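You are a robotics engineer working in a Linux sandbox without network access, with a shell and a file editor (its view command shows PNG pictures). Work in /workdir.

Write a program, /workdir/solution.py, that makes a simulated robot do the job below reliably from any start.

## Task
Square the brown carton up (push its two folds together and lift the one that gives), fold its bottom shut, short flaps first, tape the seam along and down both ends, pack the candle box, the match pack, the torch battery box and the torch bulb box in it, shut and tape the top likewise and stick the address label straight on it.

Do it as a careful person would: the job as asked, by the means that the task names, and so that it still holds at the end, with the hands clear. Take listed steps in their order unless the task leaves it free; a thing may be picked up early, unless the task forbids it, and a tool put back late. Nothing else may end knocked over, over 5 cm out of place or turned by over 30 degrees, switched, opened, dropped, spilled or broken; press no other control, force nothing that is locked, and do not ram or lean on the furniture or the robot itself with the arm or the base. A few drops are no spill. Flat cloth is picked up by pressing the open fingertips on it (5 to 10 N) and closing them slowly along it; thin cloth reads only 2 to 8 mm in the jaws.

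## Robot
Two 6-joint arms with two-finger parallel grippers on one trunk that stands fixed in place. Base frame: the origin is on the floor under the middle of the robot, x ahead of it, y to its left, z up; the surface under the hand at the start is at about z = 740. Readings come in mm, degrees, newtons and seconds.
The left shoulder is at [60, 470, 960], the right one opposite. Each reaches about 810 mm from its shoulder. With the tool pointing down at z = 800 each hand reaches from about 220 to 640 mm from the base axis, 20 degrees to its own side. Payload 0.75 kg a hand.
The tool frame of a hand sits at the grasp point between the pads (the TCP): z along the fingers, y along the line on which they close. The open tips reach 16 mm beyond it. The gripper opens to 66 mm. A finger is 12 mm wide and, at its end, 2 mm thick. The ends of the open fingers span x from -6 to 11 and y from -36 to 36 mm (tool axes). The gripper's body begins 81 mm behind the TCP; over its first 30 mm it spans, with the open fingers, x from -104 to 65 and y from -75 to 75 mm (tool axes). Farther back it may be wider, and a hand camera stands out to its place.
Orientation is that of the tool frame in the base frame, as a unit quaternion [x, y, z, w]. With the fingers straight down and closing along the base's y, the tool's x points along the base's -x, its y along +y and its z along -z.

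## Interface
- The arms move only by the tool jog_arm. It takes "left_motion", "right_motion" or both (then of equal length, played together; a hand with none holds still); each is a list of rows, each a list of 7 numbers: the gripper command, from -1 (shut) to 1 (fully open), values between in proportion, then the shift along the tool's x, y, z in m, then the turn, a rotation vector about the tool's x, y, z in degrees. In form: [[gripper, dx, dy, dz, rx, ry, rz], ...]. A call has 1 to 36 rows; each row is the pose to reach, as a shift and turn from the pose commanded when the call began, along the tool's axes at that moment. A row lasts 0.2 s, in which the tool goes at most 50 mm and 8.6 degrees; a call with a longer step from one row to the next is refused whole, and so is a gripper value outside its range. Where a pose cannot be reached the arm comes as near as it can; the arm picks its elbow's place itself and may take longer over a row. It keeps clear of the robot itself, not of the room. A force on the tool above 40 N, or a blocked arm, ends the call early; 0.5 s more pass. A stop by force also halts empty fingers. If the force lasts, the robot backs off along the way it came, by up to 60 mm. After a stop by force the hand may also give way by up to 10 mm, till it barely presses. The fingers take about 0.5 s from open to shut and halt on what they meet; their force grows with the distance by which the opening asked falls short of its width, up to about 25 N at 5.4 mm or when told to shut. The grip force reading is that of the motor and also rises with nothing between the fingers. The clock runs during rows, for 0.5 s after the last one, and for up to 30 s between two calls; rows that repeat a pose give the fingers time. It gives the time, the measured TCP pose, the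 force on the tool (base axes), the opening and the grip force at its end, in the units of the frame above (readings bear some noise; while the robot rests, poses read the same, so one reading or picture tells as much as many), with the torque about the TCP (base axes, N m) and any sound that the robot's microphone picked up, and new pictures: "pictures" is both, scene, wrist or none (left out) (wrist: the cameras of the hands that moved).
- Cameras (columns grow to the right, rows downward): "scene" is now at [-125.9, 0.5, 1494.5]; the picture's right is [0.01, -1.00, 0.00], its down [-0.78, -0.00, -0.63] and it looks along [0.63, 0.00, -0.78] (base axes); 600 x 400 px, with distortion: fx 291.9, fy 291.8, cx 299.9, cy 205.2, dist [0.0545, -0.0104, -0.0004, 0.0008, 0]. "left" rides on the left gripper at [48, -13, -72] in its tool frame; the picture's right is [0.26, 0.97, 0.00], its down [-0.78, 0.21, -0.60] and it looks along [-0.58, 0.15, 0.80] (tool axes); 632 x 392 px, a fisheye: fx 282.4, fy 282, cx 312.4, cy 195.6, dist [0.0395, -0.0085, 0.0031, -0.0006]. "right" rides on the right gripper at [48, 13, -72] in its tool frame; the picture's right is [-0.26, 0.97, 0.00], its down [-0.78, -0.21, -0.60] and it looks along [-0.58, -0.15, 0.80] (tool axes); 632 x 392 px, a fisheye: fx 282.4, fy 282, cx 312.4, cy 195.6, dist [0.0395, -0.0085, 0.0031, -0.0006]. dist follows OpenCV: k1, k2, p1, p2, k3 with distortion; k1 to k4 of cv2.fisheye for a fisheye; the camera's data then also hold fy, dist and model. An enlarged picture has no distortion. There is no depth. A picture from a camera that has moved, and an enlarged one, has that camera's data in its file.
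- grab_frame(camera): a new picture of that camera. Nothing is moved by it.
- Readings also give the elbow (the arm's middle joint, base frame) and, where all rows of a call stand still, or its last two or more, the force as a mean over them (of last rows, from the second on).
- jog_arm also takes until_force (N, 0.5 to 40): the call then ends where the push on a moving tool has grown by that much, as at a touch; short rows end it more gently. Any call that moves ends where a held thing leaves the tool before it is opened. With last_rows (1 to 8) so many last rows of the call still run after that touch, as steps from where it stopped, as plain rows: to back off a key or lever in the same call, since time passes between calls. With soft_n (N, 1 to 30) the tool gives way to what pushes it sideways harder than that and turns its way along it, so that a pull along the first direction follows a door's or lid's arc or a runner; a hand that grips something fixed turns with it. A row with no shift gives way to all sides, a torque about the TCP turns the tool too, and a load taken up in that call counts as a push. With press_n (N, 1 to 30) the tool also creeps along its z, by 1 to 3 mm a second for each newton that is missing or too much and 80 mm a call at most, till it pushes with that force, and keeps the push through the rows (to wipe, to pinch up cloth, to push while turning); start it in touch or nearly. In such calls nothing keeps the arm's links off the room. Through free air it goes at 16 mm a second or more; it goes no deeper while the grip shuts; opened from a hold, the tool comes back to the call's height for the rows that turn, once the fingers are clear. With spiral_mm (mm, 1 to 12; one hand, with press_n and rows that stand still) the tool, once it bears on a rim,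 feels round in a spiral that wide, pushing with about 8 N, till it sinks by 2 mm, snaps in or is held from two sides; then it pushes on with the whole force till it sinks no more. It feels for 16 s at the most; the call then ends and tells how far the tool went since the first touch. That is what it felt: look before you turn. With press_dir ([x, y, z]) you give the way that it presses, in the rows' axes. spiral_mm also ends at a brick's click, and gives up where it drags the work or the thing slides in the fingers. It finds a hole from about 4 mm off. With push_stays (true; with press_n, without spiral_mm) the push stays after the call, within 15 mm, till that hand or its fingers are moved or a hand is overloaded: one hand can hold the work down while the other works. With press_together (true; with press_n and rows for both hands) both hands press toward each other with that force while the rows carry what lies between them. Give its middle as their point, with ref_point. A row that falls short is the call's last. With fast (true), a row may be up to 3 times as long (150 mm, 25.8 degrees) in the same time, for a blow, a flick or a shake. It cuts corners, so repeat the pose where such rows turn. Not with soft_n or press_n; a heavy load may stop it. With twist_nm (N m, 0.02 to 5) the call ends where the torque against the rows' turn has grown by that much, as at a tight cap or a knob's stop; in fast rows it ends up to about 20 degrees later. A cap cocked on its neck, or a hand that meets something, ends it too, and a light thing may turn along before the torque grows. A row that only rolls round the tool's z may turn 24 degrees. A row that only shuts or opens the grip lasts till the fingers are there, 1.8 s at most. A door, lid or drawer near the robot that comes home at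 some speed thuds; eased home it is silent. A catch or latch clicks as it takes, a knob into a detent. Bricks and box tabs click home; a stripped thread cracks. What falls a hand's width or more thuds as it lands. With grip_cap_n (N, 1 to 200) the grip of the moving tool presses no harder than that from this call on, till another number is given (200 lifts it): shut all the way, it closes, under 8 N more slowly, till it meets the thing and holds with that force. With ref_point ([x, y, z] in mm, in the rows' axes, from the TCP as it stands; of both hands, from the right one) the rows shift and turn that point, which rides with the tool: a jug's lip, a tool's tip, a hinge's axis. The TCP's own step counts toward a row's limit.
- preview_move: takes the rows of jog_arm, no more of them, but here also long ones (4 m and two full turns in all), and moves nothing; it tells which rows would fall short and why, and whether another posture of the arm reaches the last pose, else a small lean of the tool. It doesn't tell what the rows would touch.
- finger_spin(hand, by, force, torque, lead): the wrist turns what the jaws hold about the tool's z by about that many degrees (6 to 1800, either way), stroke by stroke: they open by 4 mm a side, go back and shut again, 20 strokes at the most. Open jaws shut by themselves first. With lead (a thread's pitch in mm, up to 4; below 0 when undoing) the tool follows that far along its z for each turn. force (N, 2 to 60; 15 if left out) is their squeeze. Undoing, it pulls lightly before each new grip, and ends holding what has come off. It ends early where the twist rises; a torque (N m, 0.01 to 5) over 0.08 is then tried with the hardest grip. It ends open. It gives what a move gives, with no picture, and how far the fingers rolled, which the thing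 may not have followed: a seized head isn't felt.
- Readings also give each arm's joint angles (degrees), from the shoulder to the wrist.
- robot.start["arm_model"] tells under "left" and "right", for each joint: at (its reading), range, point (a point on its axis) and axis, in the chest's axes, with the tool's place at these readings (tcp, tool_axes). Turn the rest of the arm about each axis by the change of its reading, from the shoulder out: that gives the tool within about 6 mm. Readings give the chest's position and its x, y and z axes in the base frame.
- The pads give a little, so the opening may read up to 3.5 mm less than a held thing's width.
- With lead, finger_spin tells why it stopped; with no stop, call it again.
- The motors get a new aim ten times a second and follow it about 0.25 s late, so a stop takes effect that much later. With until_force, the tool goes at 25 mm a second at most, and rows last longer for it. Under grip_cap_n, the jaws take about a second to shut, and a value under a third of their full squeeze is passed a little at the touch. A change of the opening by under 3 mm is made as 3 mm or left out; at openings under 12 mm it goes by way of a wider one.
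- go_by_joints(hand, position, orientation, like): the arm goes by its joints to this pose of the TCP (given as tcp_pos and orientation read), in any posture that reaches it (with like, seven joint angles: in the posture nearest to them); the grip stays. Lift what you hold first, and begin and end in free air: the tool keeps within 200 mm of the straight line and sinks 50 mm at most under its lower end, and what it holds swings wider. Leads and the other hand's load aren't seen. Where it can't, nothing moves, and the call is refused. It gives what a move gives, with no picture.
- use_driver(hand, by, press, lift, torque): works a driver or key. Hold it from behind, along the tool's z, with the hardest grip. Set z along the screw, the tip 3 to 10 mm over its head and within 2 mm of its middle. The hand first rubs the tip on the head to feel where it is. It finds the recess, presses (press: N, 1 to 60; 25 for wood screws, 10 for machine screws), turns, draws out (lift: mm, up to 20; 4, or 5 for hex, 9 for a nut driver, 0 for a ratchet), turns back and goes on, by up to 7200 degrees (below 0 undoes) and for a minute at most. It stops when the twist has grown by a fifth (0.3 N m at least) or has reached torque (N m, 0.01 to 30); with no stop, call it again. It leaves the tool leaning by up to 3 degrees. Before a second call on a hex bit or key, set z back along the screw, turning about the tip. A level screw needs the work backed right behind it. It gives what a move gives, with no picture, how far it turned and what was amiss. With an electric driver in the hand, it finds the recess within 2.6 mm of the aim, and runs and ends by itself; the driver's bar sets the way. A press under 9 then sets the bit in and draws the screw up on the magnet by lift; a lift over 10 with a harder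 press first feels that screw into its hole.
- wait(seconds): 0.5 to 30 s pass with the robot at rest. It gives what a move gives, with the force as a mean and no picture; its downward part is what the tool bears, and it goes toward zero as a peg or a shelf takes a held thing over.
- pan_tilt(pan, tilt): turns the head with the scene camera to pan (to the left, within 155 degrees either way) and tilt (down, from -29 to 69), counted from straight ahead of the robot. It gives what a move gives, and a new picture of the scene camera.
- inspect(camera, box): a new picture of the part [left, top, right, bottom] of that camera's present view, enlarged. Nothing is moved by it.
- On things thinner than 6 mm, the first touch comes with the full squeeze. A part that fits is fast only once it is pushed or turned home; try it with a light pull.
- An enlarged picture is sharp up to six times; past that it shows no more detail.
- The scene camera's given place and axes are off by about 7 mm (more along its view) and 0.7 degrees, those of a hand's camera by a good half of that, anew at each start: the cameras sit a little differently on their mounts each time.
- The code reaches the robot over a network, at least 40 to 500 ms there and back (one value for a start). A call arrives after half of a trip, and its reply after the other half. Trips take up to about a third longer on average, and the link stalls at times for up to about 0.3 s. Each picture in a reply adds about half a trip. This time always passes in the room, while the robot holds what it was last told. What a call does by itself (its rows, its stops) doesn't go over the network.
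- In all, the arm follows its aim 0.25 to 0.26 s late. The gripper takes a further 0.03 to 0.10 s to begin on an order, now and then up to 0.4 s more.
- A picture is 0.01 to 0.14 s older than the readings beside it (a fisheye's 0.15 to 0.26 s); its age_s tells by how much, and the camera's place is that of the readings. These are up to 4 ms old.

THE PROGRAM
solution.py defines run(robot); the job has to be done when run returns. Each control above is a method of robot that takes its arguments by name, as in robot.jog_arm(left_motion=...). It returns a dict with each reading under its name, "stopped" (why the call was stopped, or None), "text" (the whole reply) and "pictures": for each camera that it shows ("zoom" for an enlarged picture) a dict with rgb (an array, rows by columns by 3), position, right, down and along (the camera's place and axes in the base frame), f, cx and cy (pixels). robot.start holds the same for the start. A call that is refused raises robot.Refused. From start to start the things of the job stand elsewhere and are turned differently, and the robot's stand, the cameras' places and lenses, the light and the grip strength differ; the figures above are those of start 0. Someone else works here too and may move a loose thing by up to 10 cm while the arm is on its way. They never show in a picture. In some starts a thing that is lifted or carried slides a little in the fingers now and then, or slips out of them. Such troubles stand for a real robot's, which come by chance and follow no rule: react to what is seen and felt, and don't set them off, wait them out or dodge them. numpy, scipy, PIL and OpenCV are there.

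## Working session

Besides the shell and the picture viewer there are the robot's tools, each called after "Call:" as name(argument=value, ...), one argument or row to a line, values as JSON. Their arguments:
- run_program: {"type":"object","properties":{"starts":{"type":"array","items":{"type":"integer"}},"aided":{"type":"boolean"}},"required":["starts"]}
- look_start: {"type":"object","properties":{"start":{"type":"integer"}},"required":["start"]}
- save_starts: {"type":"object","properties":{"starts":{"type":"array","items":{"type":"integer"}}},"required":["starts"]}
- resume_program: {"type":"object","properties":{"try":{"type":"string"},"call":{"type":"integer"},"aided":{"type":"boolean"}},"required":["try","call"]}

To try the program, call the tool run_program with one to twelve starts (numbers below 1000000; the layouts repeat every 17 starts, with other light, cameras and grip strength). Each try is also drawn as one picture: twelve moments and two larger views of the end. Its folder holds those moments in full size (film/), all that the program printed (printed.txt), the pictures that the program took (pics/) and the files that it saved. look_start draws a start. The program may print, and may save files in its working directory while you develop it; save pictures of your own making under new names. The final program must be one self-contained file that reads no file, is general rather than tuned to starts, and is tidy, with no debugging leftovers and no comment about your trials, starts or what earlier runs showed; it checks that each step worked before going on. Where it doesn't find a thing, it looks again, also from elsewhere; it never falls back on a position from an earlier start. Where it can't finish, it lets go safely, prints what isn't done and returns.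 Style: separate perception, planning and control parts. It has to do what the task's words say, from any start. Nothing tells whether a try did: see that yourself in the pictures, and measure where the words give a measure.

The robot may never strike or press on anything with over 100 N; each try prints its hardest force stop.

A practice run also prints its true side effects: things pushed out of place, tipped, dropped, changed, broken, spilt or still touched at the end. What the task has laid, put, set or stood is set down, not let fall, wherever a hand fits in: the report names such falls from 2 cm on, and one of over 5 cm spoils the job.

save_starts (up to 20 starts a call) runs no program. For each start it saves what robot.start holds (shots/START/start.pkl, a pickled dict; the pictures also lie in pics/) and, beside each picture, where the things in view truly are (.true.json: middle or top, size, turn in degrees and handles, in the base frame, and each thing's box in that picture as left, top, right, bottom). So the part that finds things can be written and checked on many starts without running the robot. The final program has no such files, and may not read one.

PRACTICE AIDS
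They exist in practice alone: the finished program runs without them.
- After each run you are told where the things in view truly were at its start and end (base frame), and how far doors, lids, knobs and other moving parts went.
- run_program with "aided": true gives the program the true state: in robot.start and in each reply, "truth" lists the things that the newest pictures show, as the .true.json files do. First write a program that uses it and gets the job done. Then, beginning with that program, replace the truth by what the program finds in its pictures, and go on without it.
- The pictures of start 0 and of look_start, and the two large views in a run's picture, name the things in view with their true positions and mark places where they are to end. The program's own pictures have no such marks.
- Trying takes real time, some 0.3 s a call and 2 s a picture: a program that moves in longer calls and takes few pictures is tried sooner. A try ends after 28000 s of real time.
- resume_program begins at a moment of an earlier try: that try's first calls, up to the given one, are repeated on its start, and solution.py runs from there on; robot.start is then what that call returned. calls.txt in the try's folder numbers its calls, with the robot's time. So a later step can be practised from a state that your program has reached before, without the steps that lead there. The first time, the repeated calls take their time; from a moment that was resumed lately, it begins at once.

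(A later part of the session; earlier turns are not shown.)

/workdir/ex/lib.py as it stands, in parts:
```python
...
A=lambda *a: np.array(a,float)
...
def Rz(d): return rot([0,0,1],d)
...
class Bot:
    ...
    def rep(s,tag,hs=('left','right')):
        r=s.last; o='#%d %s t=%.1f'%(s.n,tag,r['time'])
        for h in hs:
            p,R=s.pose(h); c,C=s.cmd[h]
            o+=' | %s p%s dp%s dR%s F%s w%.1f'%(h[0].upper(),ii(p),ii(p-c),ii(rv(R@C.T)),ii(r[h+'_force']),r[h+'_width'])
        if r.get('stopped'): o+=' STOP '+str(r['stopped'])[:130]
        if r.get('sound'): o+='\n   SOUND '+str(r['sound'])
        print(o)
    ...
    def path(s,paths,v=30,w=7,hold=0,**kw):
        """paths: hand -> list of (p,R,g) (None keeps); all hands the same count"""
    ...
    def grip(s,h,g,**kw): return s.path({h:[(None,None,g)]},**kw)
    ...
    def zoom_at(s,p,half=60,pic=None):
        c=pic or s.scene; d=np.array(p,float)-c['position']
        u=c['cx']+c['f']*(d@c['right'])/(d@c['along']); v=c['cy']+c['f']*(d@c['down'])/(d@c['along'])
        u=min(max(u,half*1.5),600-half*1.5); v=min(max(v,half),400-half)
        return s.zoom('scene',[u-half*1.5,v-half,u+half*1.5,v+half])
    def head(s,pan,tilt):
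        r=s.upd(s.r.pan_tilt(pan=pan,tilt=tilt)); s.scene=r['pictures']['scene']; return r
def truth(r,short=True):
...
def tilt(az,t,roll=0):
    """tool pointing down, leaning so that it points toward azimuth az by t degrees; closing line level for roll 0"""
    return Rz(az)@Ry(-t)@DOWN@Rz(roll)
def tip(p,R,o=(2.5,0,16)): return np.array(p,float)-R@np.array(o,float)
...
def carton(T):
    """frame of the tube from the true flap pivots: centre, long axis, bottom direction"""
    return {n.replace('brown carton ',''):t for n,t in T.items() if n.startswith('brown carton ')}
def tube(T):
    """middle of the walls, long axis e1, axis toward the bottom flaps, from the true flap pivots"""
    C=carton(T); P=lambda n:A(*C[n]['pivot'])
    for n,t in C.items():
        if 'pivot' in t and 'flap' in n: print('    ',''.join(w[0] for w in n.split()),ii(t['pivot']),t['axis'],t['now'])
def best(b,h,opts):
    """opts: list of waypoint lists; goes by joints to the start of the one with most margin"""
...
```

View /workdir/m.png

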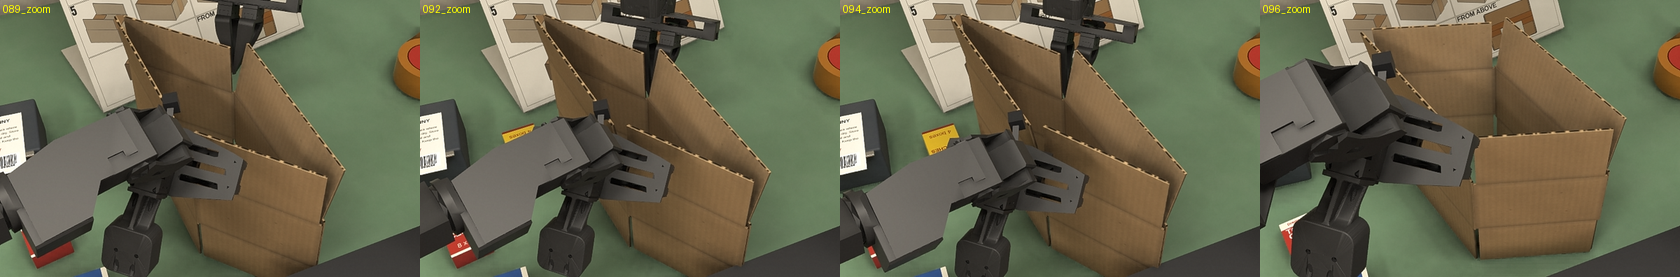

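```bash
cd /workdir && cat ex/lib.py && ls ex runs
```

```text
import numpy as np, pickle, json
from scipy.spatial.transform import Rotation as Rot, Slerp
np.set_printoptions(precision=1,suppress=True,linewidth=200)
A=lambda *a: np.array(a,float)
def unit(v):
    v=np.array(v,float); return v/np.linalg.norm(v)
def rot(ax,deg): return Rot.from_rotvec(unit(ax)*np.radians(deg)).as_matrix()
def Rz(d): return rot([0,0,1],d)
def Ry(d): return rot([0,1,0],d)
def Rx(d): return rot([1,0,0],d)
DOWN=np.diag([-1.,1,-1])
def frame(z,y):
    z=unit(z); y=np.array(y,float); y=unit(y-z*(y@z)); return np.column_stack([np.cross(y,z),y,z])
def ang(R): return np.degrees(np.linalg.norm(Rot.from_matrix(R).as_rotvec()))
def rv(R): return Rot.from_matrix(R).as_rotvec(degrees=True)
def ii(v): return '('+','.join('%d'%round(x) for x in v)+')'
class Bot:
    def __init__(s,robot):
        s.r=robot; s.last=robot.start; s.cmd={}; s.g={}; s.n=0
        for h in ('left','right'):
            s.cmd[h]=s.pose(h); w=s.last[h+'_width']; s.g[h]=1. if w>63 else -1.
    def pose(s,h):
        return np.array(s.last[h+'_tcp_pos'],float),Rot.from_quat(s.last[h+'_orientation']).as_matrix()
    def upd(s,r):
        s.n+=1
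        if 'left_tcp_pos' in r or 'right_tcp_pos' in r: s.last={**s.last,**r}
        return r
    def rep(s,tag,hs=('left','right')):
        r=s.last; o='#%d %s t=%.1f'%(s.n,tag,r['time'])
        for h in hs:
            p,R=s.pose(h); c,C=s.cmd[h]
            o+=' | %s p%s dp%s dR%s F%s w%.1f'%(h[0].upper(),ii(p),ii(p-c),ii(rv(R@C.T)),ii(r[h+'_force']),r[h+'_width'])
        if r.get('stopped'): o+=' STOP '+str(r['stopped'])[:130]
        if r.get('sound'): o+='\n   SOUND '+str(r['sound'])
        print(o)
    def q(s,h): return np.array(s.last[h+'_joint angles'],float)[[0,1,3,4,5,6]]
    def gof(s,h,p,R,flip=False):
        q=ik(h,p,R,flip); return s.goj(h,p,R,[float(x) for x in np.insert(q,2,0)])
    def sync(s,h): s.cmd[h]=s.pose(h)
    def goj(s,h,p,R,like=None):
        kw={'like':like} if like is not None else {}
        r=s.upd(s.r.go_by_joints(hand=h,position=[float(x) for x in p],orientation=[float(x) for x in Rot.from_matrix(R).as_quat()],**kw))
        s.cmd[h]=(np.array(p,float),R); return r
    def path(s,paths,v=30,w=7,hold=0,**kw):
        """paths: hand -> list of (p,R,g) (None keeps); all hands the same count"""
        hs=list(paths); rows={h:[] for h in hs}; cur={h:(*s.cmd[h],s.g[h]) for h in hs}
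        for k in range(len(paths[hs[0]])):
            nx={}; n=1
            for h in hs:
                wp=tuple(paths[h][k])+(None,)*3
                nx[h]=tuple(c if x is None else x for c,x in zip(cur[h],wp))
                n=max(n,int(np.ceil(np.linalg.norm(nx[h][0]-cur[h][0])/v-1e-6)),int(np.ceil(ang(cur[h][1].T@nx[h][1])/w-1e-6)))
            for h in hs:
                d=rv(cur[h][1].T@nx[h][1])
                for i in range(1,n+1):
                    rows[h].append((cur[h][0]+(np.array(nx[h][0])-cur[h][0])*i/n,cur[h][1]@Rot.from_rotvec(d*i/n,degrees=True).as_matrix(),nx[h][2]))
                cur[h]=(np.array(nx[h][0],float),nx[h][1],nx[h][2])
        for h in hs: rows[h]+=[rows[h][-1]]*hold
        for h in hs:
            m,k,q=follow(h,s.q(h),rows[h])
            if m<0: print('WARN margin',h,round(m),k,len(rows[h]),q)
        N=len(rows[hs[0]]); pics=kw.pop('pictures','none')
        for a in range(0,N,36):
            arg={}; start=dict(s.cmd)
            for h in hs:
                p0,R0=s.cmd[h]
                arg[h+'_motion']=[[float(g)]+[float(x) for x in R0.T@(p-p0)/1000]+[float(x) for x in rv(R0.T@R)] for p,R,g in rows[h][a:a+36]]
            r=s.upd(s.r.jog_arm(**arg,pictures=pics if a+36>=N else 'none',**kw))
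            for h in hs:
                p,R,g=rows[h][a:a+36][-1]; s.cmd[h]=(p,R); s.g[h]=g
            if 'short' in r['text']: print('SHORT',[l for l in r['text'].split('\n') if 'short' in l])
            if r['stopped'] or 'short' in r['text']:
                for h in hs:
                    if 'on the row' in str(r['stopped']):
                        P=np.array([start[h][0]]+[x[0] for x in rows[h][a:a+36]]); k=min(int(r['stopped'].split('row ')[1].split()[0].strip(':')),len(P)-1)
                        m=s.pose(h)[0]; d=P[k]-P[k-1]; t=(m-P[k-1])@d/max(d@d,1e-9)
                        s.cmd[h]=(P[k-1]+d*t,rows[h][a+k-1][1])
                    else: s.sync(h)
                break
        return r
    def go(s,h,p=None,R=None,g=None,**kw): return s.path({h:[(p,R,g)]},**kw)
    def by(s,h,d,R=None,g=None,**kw): return s.path({h:[(s.cmd[h][0]+np.array(d,float),R,g)]},**kw)
    def grip(s,h,g,**kw): return s.path({h:[(None,None,g)]},**kw)
    def grab(s,c): return s.upd(s.r.grab_frame(camera=c))
    def zoom(s,c,box): return s.upd(s.r.inspect(camera=c,box=[int(x) for x in box]))
    def zoom_at(s,p,half=60,pic=None):
        c=pic or s.scene; d=np.array(p,float)-c['position']
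        u=c['cx']+c['f']*(d@c['right'])/(d@c['along']); v=c['cy']+c['f']*(d@c['down'])/(d@c['along'])
        u=min(max(u,half*1.5),600-half*1.5); v=min(max(v,half),400-half)
        return s.zoom('scene',[u-half*1.5,v-half,u+half*1.5,v+half])
    def head(s,pan,tilt):
        r=s.upd(s.r.pan_tilt(pan=pan,tilt=tilt)); s.scene=r['pictures']['scene']; return r
def truth(r,short=True):
    T={t['name']:t for t in (r.get('truth') or [])}
    o=[]
    for n in sorted(T):
        t=T[n]
        if 'moves' in t:
            w=n.replace('brown carton ','').split()
            if t['now']!=0: o.append('%s=%d'%(''.join(x[0] for x in w),t['now']))
        elif not short or n=='brown carton' or 'gun' in n: o.append('%s %s y%d t%s'%(n.split()[-1],[int(x) for x in t.get('centre',t.get('top'))],t.get('yaw'),t.get('tilt')))
    print('   TRUTH','; '.join(o)); return T
CAM={'left':(A(48,-13,-72),A(.26,.97,0),A(-.58,.15,.8)),'right':(A(48,13,-72),A(-.26,.97,0),A(-.58,-.15,.8))}
def cam_pose(h,at,look,right):
    """tool pose that puts the hand camera at `at` looking along `look`"""
    o,r,a=CAM[h]; a=unit(a); r=unit(r-a*(r@a)); M=np.column_stack([r,np.cross(a,r),a])
    a2=unit(look); r2=np.array(right,float); r2=unit(r2-a2*(r2@a2)); R=np.column_stack([r2,np.cross(a2,r2),a2])@M.T
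    return np.array(at,float)-R@o,R
SH={'left':A(60,470,960),'right':A(60,-470,960)}
LO=A(-175,-104,2,-175,-105,-175); HI=A(175,70,178,175,126,175)
def ik(h,p,R,flip=False):
    U=np.hypot(59.5,300); F=300.; a0=np.arctan2(59.5,300)
    d=np.array(p)-199.7*R[:,2]-SH[h]; q1=np.arctan2(d[1],d[0]); r=np.hypot(d[0],d[1])
    c=(r*r+d[2]**2-U*U-F*F)/(2*U*F)
    if abs(c)>1: return None
    de=np.arccos(c); q2=np.arctan2(r,d[2])-np.arctan2(F*np.sin(de),U+F*np.cos(de))-a0; q4=de+a0
    W=(Rz(np.degrees(q1))@Ry(np.degrees(q2+q4))).T@R
    q6=np.arccos(np.clip(W[2,2],-1,1)); q5=np.arctan2(W[1,2],W[0,2]); q7=np.arctan2(W[2,1],-W[2,0])
    q=np.degrees([q1,q2,q4,q5,q6,q7])
    if flip: q[3]+=180; q[4]*=-1; q[5]+=180
    q=(q+180)%360-180
    if h=='left': q[[0,3,5]]*=-1
    return q
def margin(h,p,R):
    q=ik(h,p,R)
    return -99 if q is None else min((q-LO).min(),(HI-q).min(),q[2]-22)
def tilt(az,t,roll=0):
    """tool pointing down, leaning so that it points toward azimuth az by t degrees; closing line level for roll 0"""
    return Rz(az)@Ry(-t)@DOWN@Rz(roll)
def tip(p,R,o=(2.5,0,16)): return np.array(p,float)-R@np.array(o,float)
Z=A(0,0,1)
def gunG(trav,phi,n=A(0,0,-1)):
    """gun axes for travel direction trav on a surface with inward normal n, contact angle phi"""
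    t=unit(trav); c,s=np.cos(np.radians(phi)),np.sin(np.radians(phi))
    u=c*n+s*t; v=s*n-c*t
    return np.column_stack([u,v,np.cross(u,v)])
GT=36.; GREL=(A(-179,32,-3),tilt(0,GT))
def gun2tool(ro,G): return np.array(ro,float)+G@GREL[0],G@GREL[1]
def pick_gun(b,c,yaw):
    G=Rz(yaw); ro=np.array(c,float)+G@A(141.5,-50.5,0); p,R=gun2tool(ro,G)
    b.path({'right':[(p+Z*150,R,0.5),(p+Z*40,R,0.5)]},hold=2)
    e=b.pose('right')[0]-b.cmd['right'][0]
    b.go('right',p-e,R,v=10,hold=2); b.rep('at',['right'])
    b.grip('right',-1); b.rep('grip',['right'])
    b.by('right',Z*120,v=10,hold=3); b.rep('lift',['right'])
GREL=(A(-180,32,-3),tilt(0,28,180))
GHOLD=(A(-180,32,-3),tilt(0,53,180))
def gun_hold(ro,G): return np.array(ro,float)+G@GHOLD[0],G@GHOLD[1]
def pdir(b,h,d): return [float(x) for x in b.cmd[h][1].T@unit(d)]
def touch(b,h,d=-Z,f=4,n=10,**kw):
    r=b.by(h,Z*0,hold=n,press_n=f,press_dir=pdir(b,h,d),**kw); b.sync(h); return r

def follow(h,q,rows):
    worst=(999,0,q)
    for k,r in enumerate(rows):
        c=[ik(h,r[0],r[1],f) for f in (False,True)]
        if c[0] is None: return -99,k,None
        c=[q+(x-q+180)%360-180 for x in c]; q=min(c,key=lambda x:abs(x-q).sum())
        m=min((q-LO).min(),(HI-q).min(),q[2]-22)
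        if m<worst[0]: worst=(m,k,q)
    return worst
def carton(T):
    """frame of the tube from the true flap pivots: centre, long axis, bottom direction"""
    return {n.replace('brown carton ',''):t for n,t in T.items() if n.startswith('brown carton ')}
def tube(T):
    """middle of the walls, long axis e1, axis toward the bottom flaps, from the true flap pivots"""
    C=carton(T); P=lambda n:A(*C[n]['pivot'])
    for n,t in C.items():
        if 'pivot' in t and 'flap' in n: print('    ',''.join(w[0] for w in n.split()),ii(t['pivot']),t['axis'],t['now'])
def best(b,h,opts):
    """opts: list of waypoint lists; goes by joints to the start of the one with most margin"""
    sc=[]
    for i,w in enumerate(opts):
        for f in (False,True):
            q=ik(h,*w[0][:2],f)
            if q is not None: sc.append((min(follow(h,q,w)[0],15)-abs(q-b.q(h))[3:].max()/100,i,f))
    m,i,f=max(sc); print('best',h,round(m),i,f); b.gof(h,*opts[i][0][:2],f); return opts[i]
ex:
e1.py
e2.py
e3.py
e4.py
e5.py
e6.py
e7.py
e8.py
lib.py
overbend.py

runs:
002_start0
003_start0
004_start0
005_start10
006_start10
007_start10
008_start0
009_start0
010_start0
011_start0
012_start0
013_start0
014_start10
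015_start7
016_start7
017_start7
018_start7
019_start0
020_start7
021_start7
022_start7
023_start7
024_start7
025_start7
026_start7
```

```bash
cd /workdir && cat ex/overbend.py && echo ------- && cat ex/e7.py && echo ------- && cat ex/e8.py && echo ---- && cat ex/e4.py && cat mk.sh mont.py
```

```text
def run(robot):
    b=Bot(robot); e1=A(0,-1,0); c=A(318,-243,740)
    RR=lambda t: tilt(90,t,90); LOW=(0,-33,16)
    b.cmd['right']=(A(322,-382,931),RR(45))
    b.head(-25,52); look=lambda: truth(b.zoom_at(c+e1*30+Z*70,66))
    robot.wait(seconds=30); robot.wait(seconds=30); look()
    W=lambda t,r: c+e1*(115+r*np.cos(np.radians(t)))+Z*(r*np.sin(np.radians(t)))
    b.path({'right':[(tip(W(t,160),RR(45),LOW),RR(45),None) for t in (60,45,30)]+[(tip(W(27,220),RR(45),LOW),RR(45),None)]},v=10); b.rep('back'); T=look()
    c=A(*T['brown carton']['centre'][:2],742); t0=T['brown carton left wall']['now']
    RB=tilt(-90,35); BAR=(13,0,-8)
    bar=lambda t,r=162: (tip(W(t,r),RB,BAR),RB,1)
    p=bar(t0)[0]
    print(ik('right',p,RB))
    b.path({'right':[(p+e1*25+Z*110,tilt(90,0,90),1),(p+e1*25+Z*90,RB,1),(p+e1*18,RB,1)]},v=15); b.rep('near'); look()
    b.path({'right':[bar(t0,156)]+[bar(t,156) for t in (40,50,60)]},v=6); b.rep('60'); look()
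    def arc(t1,t2,f):
        tm=np.radians((t1+t2)/2); d=-(e1*np.cos(tm)+Z*np.sin(tm))
        b.by('right',W(t2,160)-W(t1,160),v=4,hold=3,press_n=f,press_dir=pdir(b,'right',d)); b.rep('arc%d'%t2); b.sync('right'); return look()
    T=arc(60,78,6); t=T['brown carton left wall']['now']
    T=arc(t,88,10)
    touch(b,'right',f=12,n=4,push_stays=True); b.rep('press')
    pl=b.pose('left')[0]; b.sync('left')
    b.path({'left':[(pl-e1*20+Z*30,None,None),(pl-e1*200+Z*200,None,None)]},v=15); b.rep('left off'); T=look()
    t=T['brown carton left wall']['now']
    if t<60: return
    T=arc(t,108,10)
    c=A(*T['brown carton']['centre'][:2],742); t=T['brown carton left wall']['now']
    if t<95: return
    p0=b.cmd['right'][0]-W(t,160)
    for ths in ((120,130),(138,145)):
        b.path({'right':[(p0+W(t,158),None,None) for t in ths]},v=6); b.rep('arc %d'%ths[-1],['right']); look()
    b.path({'right':[(p0+W(t,r),None,None) for t,r in ((130,162),(110,168),(90,175),(75,230))]},v=10); b.rep('off'); look()
    robot.wait(seconds=20); look()
-------
def stand(b,hinge,yaw,c2,yaw2,look):
    h='right'; B0=Rz(yaw+90); dip=25; Rg=tilt(0,90,-90)
    hg=A(-211,0,165); E0=hinge-B0@hg
    def P(B,E,be,g=-1,d=A(0,0,0)): return E+B@(hg+Ry(be)@A(-50,0,0))+d,B@Ry(be)@Rg,g
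    R=B0@Ry(dip)@Rg; p=hinge+B0@A(-50,0,8)
    b.gof(h,p+B0@A(-70,0,90),R); b.path({h:[(p+B0@A(-62,0,8),R,1),(p,R,1)]},v=10,hold=1); b.rep('at flap',[h]); look(hinge)
    b.path({h:[P(B0,E0,dip,-0.5),P(B0,E0,dip)]},v=5,hold=3); b.rep('pinch',[h]); look(hinge)
    W=[]
    for a in range(10,91,10):
        k=a/90; W.append(P(B0@Ry(a),E0+k*(c2+B0@A(-82,0,0)-E0),dip*(1-k),d=Z*10))
    b.path({h:W[:4]},v=15,w=4); b.rep('40',[h]); look(c2+Z*120)
    b.path({h:W[4:]},v=15,w=4); b.rep('90',[h]); look(c2+Z*120)
    W=[]
    for k in np.linspace(0,1,6)[1:]:
        Bz=Rz(yaw+90+(yaw2-yaw)*k); W.append(P(Bz@Ry(90),c2+Bz@A(-82,0,0),0,d=Z*5))
    b.path({h:W},v=15,w=4); b.rep('yaw',[h]); look(c2+Z*120)
    b.grip(h,0,hold=2); b.by(h,Z*70); b.rep('off',[h])
def run(robot):
    b=Bot(robot)
    b.head(-25,48); look=lambda p: truth(b.zoom_at(p,80))
    b.go('right',b.cmd['right'][0]+Z*80+A(0,-30,0))
    stand(b,A(263,-242.5,905),-88,A(350,-180,740),-40,look)
    tube(look(A(350,-180,870)))
-------
def run(robot):
    b=Bot(robot); m=A(356,-180,918); yaw=-40; e1=Rz(yaw)[:,0]; e2=Rz(yaw)[:,1]
    b.head(-22,48); look=lambda p=m: truth(b.zoom_at(p,62))
    sg={'left':-1,'right':1}; H=('left','right')
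    def arc(hinge,out,th,r,off):
        t=np.radians(th); return hinge+r*(Z*np.cos(t)-out*np.sin(t))+off*(out*np.cos(t)+Z*np.sin(t))
    W={}
    for h in H:
        out=e1*sg[h]; hinge=m+out*113+e2*sg[h]*1; opts=[]
        for roll in (0,180):
            R=tilt(yaw if h=='left' else yaw+180,35,roll); up=Z*(6 if h=='left' else 2)
            pts=[arc(hinge,out,0,130,40),arc(hinge,out,0,62,25)]+[arc(hinge,out,t,62-t/12,6) for t in (0,15,30,45,60,75,90,105,120,130)]
            opts.append([(tip(p+up,R),R,-1) for p in pts])
        W[h]=best(b,h,opts)
    b.path({h:W[h][1:6] for h in H},v=8); b.rep('45'); look()
    b.path({h:W[h][6:9] for h in H},v=8); b.rep('90'); look()
    b.path({h:W[h][9:] for h in H},v=8,hold=2); b.rep('130'); look()
    b.path({h:[W[h][8],(W[h][8][0]+Z*50+e1*sg[h]*30,None,None),(W[h][0][0]+Z*30,None,None)] for h in H},v=15); b.rep('off'); tube(look())
----
def run(robot):
    b=Bot(robot)
    b.head(-25,50)
    c=A(330,-265,740); yaw=-90; e1=Rz(yaw)[:,0]
    m=c+e1*80+Z*30
    b.path({'right':[(m+Z*100,DOWN,1),(m+Z*5,DOWN,1)]},hold=2); touch(b,'right',f=5)
    b.by('right',A(70,15,0),v=8,press_n=5,press_dir=pdir(b,'right',-Z)); b.rep('drag',['right']); b.sync('right'); b.by('right',Z*60)
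    T=truth(b.zoom_at(c+e1*80,70)); c=A(*T['brown carton']['centre'][:2],740); yaw=T['brown carton']['yaw']; e1=Rz(yaw)[:,0]
    RL=tilt(yaw,47); RR=lambda t: tilt(yaw+180,t,90); LOW=(0,-33,16)
    pl=tip(c-e1*128+Z*2,RL); pr=tip(c+e1*288+Z*3,RR(25),LOW)
    b.path({'left':[(pl+Z*150,RL,1),(pl+Z*22,RL,1)],'right':[(pr+Z*100,RR(25),1),(pr+Z*12,RR(25),1)]},hold=2); b.rep('above')
    r=touch(b,'left',f=3); touch(b,'right',f=2); b.rep('down')
    pl=b.cmd['left'][0]; pr=b.cmd['right'][0]
    b.go('right',pr-e1*45+Z*2,v=5); b.rep('push')
    b.by('right',Z*20-e1*20,v=5); b.rep('lift'); T=truth(b.zoom_at(c+e1*80,70))
    for k in range(6):
        if T['brown carton left wall']['now']>8: break
        b.by('right',-e1*10+Z*4,v=3); b.rep('push'); T=truth(b.zoom_at(c+e1*80,70))
    else: return
    c=A(*T['brown carton']['centre'][:2],740)
    C=lambda t: c+e1*(115+160*np.cos(np.radians(t)))+Z*(160*np.sin(np.radians(t)))
    for t,k,d in ((45,35,4),(60,45,6),(70,45,8),(80,45,10)):
        b.go('right',tip(C(t)-Z*d,RR(k),LOW),RR(k),v=8); b.rep('arc%d'%t); T=truth(b.zoom_at(c+e1*80+Z*70,60))
#!/bin/bash
cat ex/lib.py ex/$1.py > solution.py
import sys,glob,os
from PIL import Image, ImageDraw
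# usage: mont.py run cols scale ids...   (ids: numbers, or 'all', 'zoom', 'film')
run=sorted(glob.glob('runs/%s*'%sys.argv[1]))[-1] if sys.argv[1]!='last' else sorted(glob.glob('runs/*'),key=lambda s:int(os.path.basename(s).split('_')[0]))[-1]
cols=int(sys.argv[2]); sc=float(sys.argv[3]); fs=[]
for a in sys.argv[4:]:
    if a=='all': fs+=[f for f in sorted(glob.glob(run+'/pics/*.png')) if '/000_' not in f]
    elif a=='film': fs+=sorted(glob.glob(run+'/film/*.png'))
    elif a.isdigit(): fs+=sorted(glob.glob(run+'/pics/%03d_*.png'%int(a)))
    elif a.startswith('own:'): fs+=sorted(glob.glob(run+'/'+a[4:]))
    else: fs+=[f for f in sorted(glob.glob(run+'/pics/*%s*.png'%a)) if '/000_' not in f]
ims=[Image.open(f).convert('RGB') for f in fs]
ims=[i.resize((int(i.width*sc),int(i.height*sc)),Image.LANCZOS) for i in ims]
w=max(i.width for i in ims); rows=[ims[k:k+cols] for k in range(0,len(ims),cols)]
W=Image.new('RGB',(w*min(cols,len(ims)),sum(max(i.height for i in r) for r in rows))); y=0;k=0
for r in rows:
    for c,i in enumerate(r):
        ImageDraw.Draw(i).text((3,3),os.path.basename(fs[k])[:-4],fill=(255,255,0)); W.paste(i,(c*w,y)); k+=1
    y+=max(i.height for i in r)
W.save('m.png'); print(run,W.size,len(ims))
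```

View /workdir/start0/pics/000_scene.png

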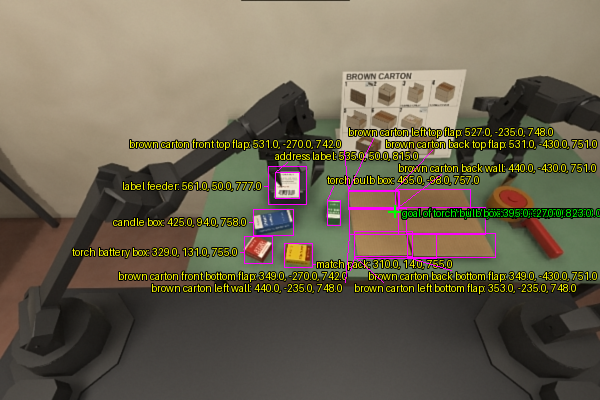

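```bash
cd /workdir && cat runs/026_start7/printed.txt; tail -25 runs/025_start7/printed.txt; ls runs/026_start7/pics; python3 -c "
import json
T=json.load(open('shots/7/pics/000_scene.true.json'))
T=T if isinstance(T,list) else T.get('things',T)
for t in T: print(t)
"
```

```text
best left 14 1 False
best right 5 0 False
#4 45 t=211.8 | L p(284,-123,969) dp(-5,1,-12) dR(1,0,0) F(-5,17,-2) w0.0 | R p(422,-237,966) dp(1,-5,-14) dR(-1,2,0) F(15,4,0) w0.0
   TRUTH carton [296, -242, 871] y4 t90; bbf=-6; bw=140; fbf=-12; lbf=3; ltf=0; lw=39; rbf=2; rw=39
#6 90 t=214.5 | L p(296,-138,944) dp(-6,-3,2) dR(0,0,0) F(-2,-2,8) w0.0 | R p(411,-228,936) dp(4,-6,-4) dR(0,0,-1) F(14,2,6) w0.0
   TRUTH carton [289, -238, 871] y8 t90; bbf=-7; bw=151; fbf=-12; lbf=2; ltf=0; lw=28; rbf=1; rw=28
#8 130 t=217.4 | L p(297,-135,932) dp(0,0,0) dR(0,0,0) F(-4,15,-1) w0.0 | R p(413,-224,933) dp(0,0,0) dR(0,0,0) F(1,0,-1) w0.3 STOP stopped in row 7 (right hand): the force on the tool passed its limit at 40 N (the readings are from after the stop); the commande
   TRUTH carton [290, -233, 872] y8 t90; bbf=-7; bw=151; fbf=-12; lbf=1; ltf=0; lw=28; rbf=1; rw=28
WARN margin right -2 13 14 [  12.7   40.5   28.2   35.6  128.4 -109. ]
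SHORT ['right hand out of reach, approached as far as the arm can: row 14 (row 14: joint 5 at its end (1 is at the shoulder); short by 7.0 mm and 0.0 degrees)']
#10 off t=221.7 | L p(230,-77,1080) dp(0,0,0) dR(0,0,0) F(1,-1,-5) w0.0 | R p(473,-278,1094) dp(0,0,0) dR(0,0,0) F(-18,-3,-8) w0.0
   TRUTH carton [345, -281, 871] y14 t90; bbf=-7; bw=121; fbf=-10; lbf=1; ltf=0; lw=58; rbf=1; rw=58
     rbf (483,-176,918) [-0.3, -0.95, 0.0] 1.2
     fbf (345,-281,922) [-0.97, -0.24, 0.0] -10.8
     lbf (256,-230,918) [0.3, 0.95, 0.0] 1.4
     bbf (393,-125,922) [0.97, 0.24, 0.0] -7.8
     rtf (483,-176,825) [0.3, 0.95, 0.0] 0.0
     ltf (256,-230,825) [-0.3, -0.95, 0.0] 0.9
#4 at flap t=179.8 | R p(212,-245,912) dp(-1,-1,-1) dR(0,0,0) F(-1,5,-1) w66.0
   TRUTH carton [314, -231, 742] y-88 t0; bbf=0; bw=93; fbf=0; lbf=0; ltf=1; lw=86; rw=86
#6 pinch t=183.0 | R p(218,-247,922) dp(0,-3,-4) dR(-1,0,0) F(0,3,-6) w3.5
   TRUTH carton [313, -229, 745] y-88 t3; bbf=-13; btf=0; bw=94; fbf=0; lbf=0; ltf=1; lw=85; rw=85
#8 40 t=187.1 | R p(294,-218,1046) dp(-3,-3,-6) dR(-1,0,0) F(-4,-6,-4) w2.6
   TRUTH carton [246, -215, 856] y-90 t47; bbf=-6; btf=0; bw=98; fbf=-12; lbf=0; ltf=1; lw=82; rw=82
#10 90 t=191.6 | R p(432,-179,1005) dp(-1,-2,-6) dR(-1,1,0) F(-9,-8,-4) w2.6
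   TRUTH carton [276, -180, 879] y-88 t84; bbf=-6; btf=0; bw=97; fbf=-12; lbf=0; ltf=1; lw=82; rw=82
#12 yaw t=196.2 | R p(403,-119,998) dp(-1,-2,-8) dR(-1,1,-1) F(-4,-4,-2) w2.6
   TRUTH carton [290, -233, 877] y-40 t86; bbf=-6; btf=0; bw=99; fbf=-12; lbf=0; lw=80; rw=80
#15 off t=200.4 | R p(403,-118,1069) dp(-1,-1,-7) dR(-1,1,0) F(-12,-12,-7) w32.6
   TRUTH carton [294, -234, 871] y-40 t90; bbf=-6; btf=0; bw=99; fbf=-12; lbf=0; ltf=1; lw=80; rw=80
     bbf (418,-127,922) [0.77, -0.64, 0.0] -6.2
     lbf (266,-106,918) [0.76, 0.65, 0.0] 0.7
     rbf (446,-255,918) [-0.76, -0.65, 0.0] -0.0
     fbf (294,-234,922) [-0.77, 0.64, 0.0] -12.5
     ltf (266,-106,825) [-0.76, -0.65, 0.0] 1.2
     btf (418,-127,821) [-0.77, 0.64, 0.0] 0.1
084_zoom.json
084_zoom.png
085_scene.json
085_scene.png
089_zoom.json
089_zoom.png
092_zoom.json
092_zoom.png
094_zoom.json
094_zoom.png
096_zoom.json
096_zoom.png
{'name': 'brown carton', 'centre': [330.0, -265.0, 742.0], 'size': [230.0, 101.0, 4.0], 'yaw': -90.0, 'tilt': 0, 'foot_top_z': [740.0, 743.0]}
{'name': 'candle box', 'centre': [289.0, 45.0, 758.0], 'size': [50.0, 115.0, 36.0], 'yaw': -2.0, 'tilt': 0, 'foot_top_z': [740.0, 776.0], 'box': [213, 223, 256, 252]}
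{'name': 'brown carton inside', 'top': [285.0, -265.0, 823.0], 'size': [218.0, 148.0], 'yaw': -90.0}
{'name': 'match pack', 'centre': [525.0, -58.0, 755.0], 'size': [52.0, 74.0, 30.0], 'yaw': 92.0, 'tilt': 0, 'foot_top_z': [740.0, 770.0], 'box': [241, 161, 262, 186]}
{'name': 'torch battery box', 'centre': [397.0, 58.0, 755.0], 'size': [54.0, 60.0, 31.0], 'yaw': -83.0, 'tilt': 0, 'foot_top_z': [740.0, 771.0], 'box': [213, 199, 237, 223]}
{'name': 'torch bulb box', 'centre': [463.0, 220.0, 757.0], 'size': [40.0, 70.0, 34.0], 'yaw': -5.0, 'tilt': 0, 'foot_top_z': [740.0, 774.0], 'box': [156, 197, 184, 217]}
{'name': 'address label', 'centre': [541.0, 89.0, 815.0], 'size': [76.0, 114.0, 0.0], 'yaw': -95.0, 'tilt': 0, 'foot_top_z': [814.0, 816.0], 'box': [191, 154, 216, 184]}
{'name': 'brown carton left wall', 'centre': [330.0, -230.0, 748.0], 'moves': 'turns', 'axis': [-1.0, 0.01, 0.0], 'pivot': [329.0, -310.0, 749.0], 'now': 2.0, 'shut_open': [90.0, 0.0], 'box': [289, 188, 344, 224]}
{'name': 'brown carton left top flap', 'centre': [417.0, -231.0, 748.0], 'handles': [[450.0, -231.0, 748.0]], 'moves': 'turns', 'axis': [0.01, 1.0, -0.03], 'pivot': [377.0, -231.0, 748.0], 'now': 0.0, 'shut_open': [90.0, 0.0], 'box': [283, 171, 332, 200]}
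{'name': 'brown carton left bottom flap', 'centre': [243.0, -230.0, 748.0], 'handles': [[210.0, -255.0, 749.0]], 'moves': 'turns', 'axis': [-0.01, -1.0, 0.03], 'pivot': [283.0, -230.0, 748.0], 'now': 0.0, 'shut_open': [90.0, 0.0], 'box': [298, 210, 352, 241]}
{'name': 'brown carton front top flap', 'centre': [421.0, -266.0, 742.0], 'handles': [[453.0, -267.0, 742.0]], 'moves': 'turns', 'axis': [-0.01, -1.0, 0.0], 'pivot': [380.0, -266.0, 742.0], 'now': 0.0, 'shut_open': [90.0, 0.0], 'box': [283, 172, 333, 200]}
{'name': 'brown carton front bottom flap', 'centre': [238.0, -265.0, 742.0], 'handles': [[206.0, -227.0, 742.0]], 'moves': 'turns', 'axis': [0.01, 1.0, 0.0], 'pivot': [279.0, -265.0, 742.0], 'now': 0.0, 'shut_open': [90.0, 0.0], 'box': [298, 212, 353, 239]}
{'name': 'label feeder', 'centre': [566.0, 87.0, 777.0], 'size': [120.0, 118.0, 75.0], 'yaw': -95.0, 'tilt': 0, 'foot_top_z': [740.0, 815.0], 'box': [185, 149, 227, 191]}
{'name': 'brown carton back wall', 'centre': [328.0, -425.0, 751.0], 'moves': 'turns', 'axis': [-1.0, 0.01, 0.0], 'pivot': [327.0, -540.0, 749.0], 'now': 178.0, 'shut_open': [90.0, 0.0], 'box': [333, 172, 408, 212]}
{'name': 'brown carton back top flap', 'centre': [420.0, -426.0, 751.0], 'handles': [[452.0, -426.0, 751.0]], 'moves': 'turns', 'axis': [0.01, 1.0, 0.0], 'pivot': [379.0, -426.0, 751.0], 'now': 0.0, 'shut_open': [90.0, 0.0], 'box': [326, 156, 393, 187]}
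{'name': 'brown carton back bottom flap', 'centre': [237.0, -425.0, 751.0], 'handles': [[204.0, -462.0, 751.0]], 'moves': 'turns', 'axis': [-0.01, -1.0, 0.0], 'pivot': [278.0, -425.0, 751.0], 'now': 0.0, 'shut_open': [90.0, 0.0], 'box': [346, 194, 417, 226]}
```

```bash
cd /workdir
cat > ex/e9.py <<'E'
def arc(hinge,out,th,r,off):
    t=np.radians(th); return hinge+r*(Z*np.cos(t)-out*np.sin(t))+off*(out*np.cos(t)+Z*np.sin(t))
def run(robot):
    b=Bot(robot); m=A(356,-180,918); yaw=-40; e1=Rz(yaw)[:,0]; e2=Rz(yaw)[:,1]
    b.head(-22,48); look=lambda p=m: truth(b.zoom_at(p,62))
    hb=A(418,-127,922); opts=[]
    for roll in (0,180):
        R=tilt(yaw+180,30,roll); p=hb+e1*55+Z*45+e2*3
        opts.append([(p-R[:,2]*75,R,0.2),(p,R,0.2)])
    W=best(b,'right',opts); b.path({'right':W},v=10,hold=1); b.grip('right',-1); b.rep('pinch'); T=look()
    hb=A(*carton(T)['back bottom flap']['pivot']); hinge=hb-e1*113-e2*55-Z*4
    opts=[]
    for roll in (0,180):
        pts=[(arc(hinge,-e1,0,90,60),50),(arc(hinge,-e1,0,62,35),50)]+[(arc(hinge,-e1,t,62-t/20,5),50-max(0,t-80)/2) for t in (0,15,30,45,60,75,90,105,120,130)]
        opts.append([(tip(p+Z*8,tilt(yaw,k,roll)),tilt(yaw,k,roll),-1) for p,k in pts])
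    W=best(b,'left',opts)
    for i,j in ((1,3),(3,5),(5,7),(7,9),(9,12)):
        b.path({'left':W[i:j]},v=8,hold=1); b.rep('fold%d'%j); look()
    b.path({'left':[W[8],(W[8][0]+Z*50-e1*30,None,None),W[0]]},v=15); b.rep('off'); tube(look())
E
./mk.sh e9
```

```text
(no output)
```

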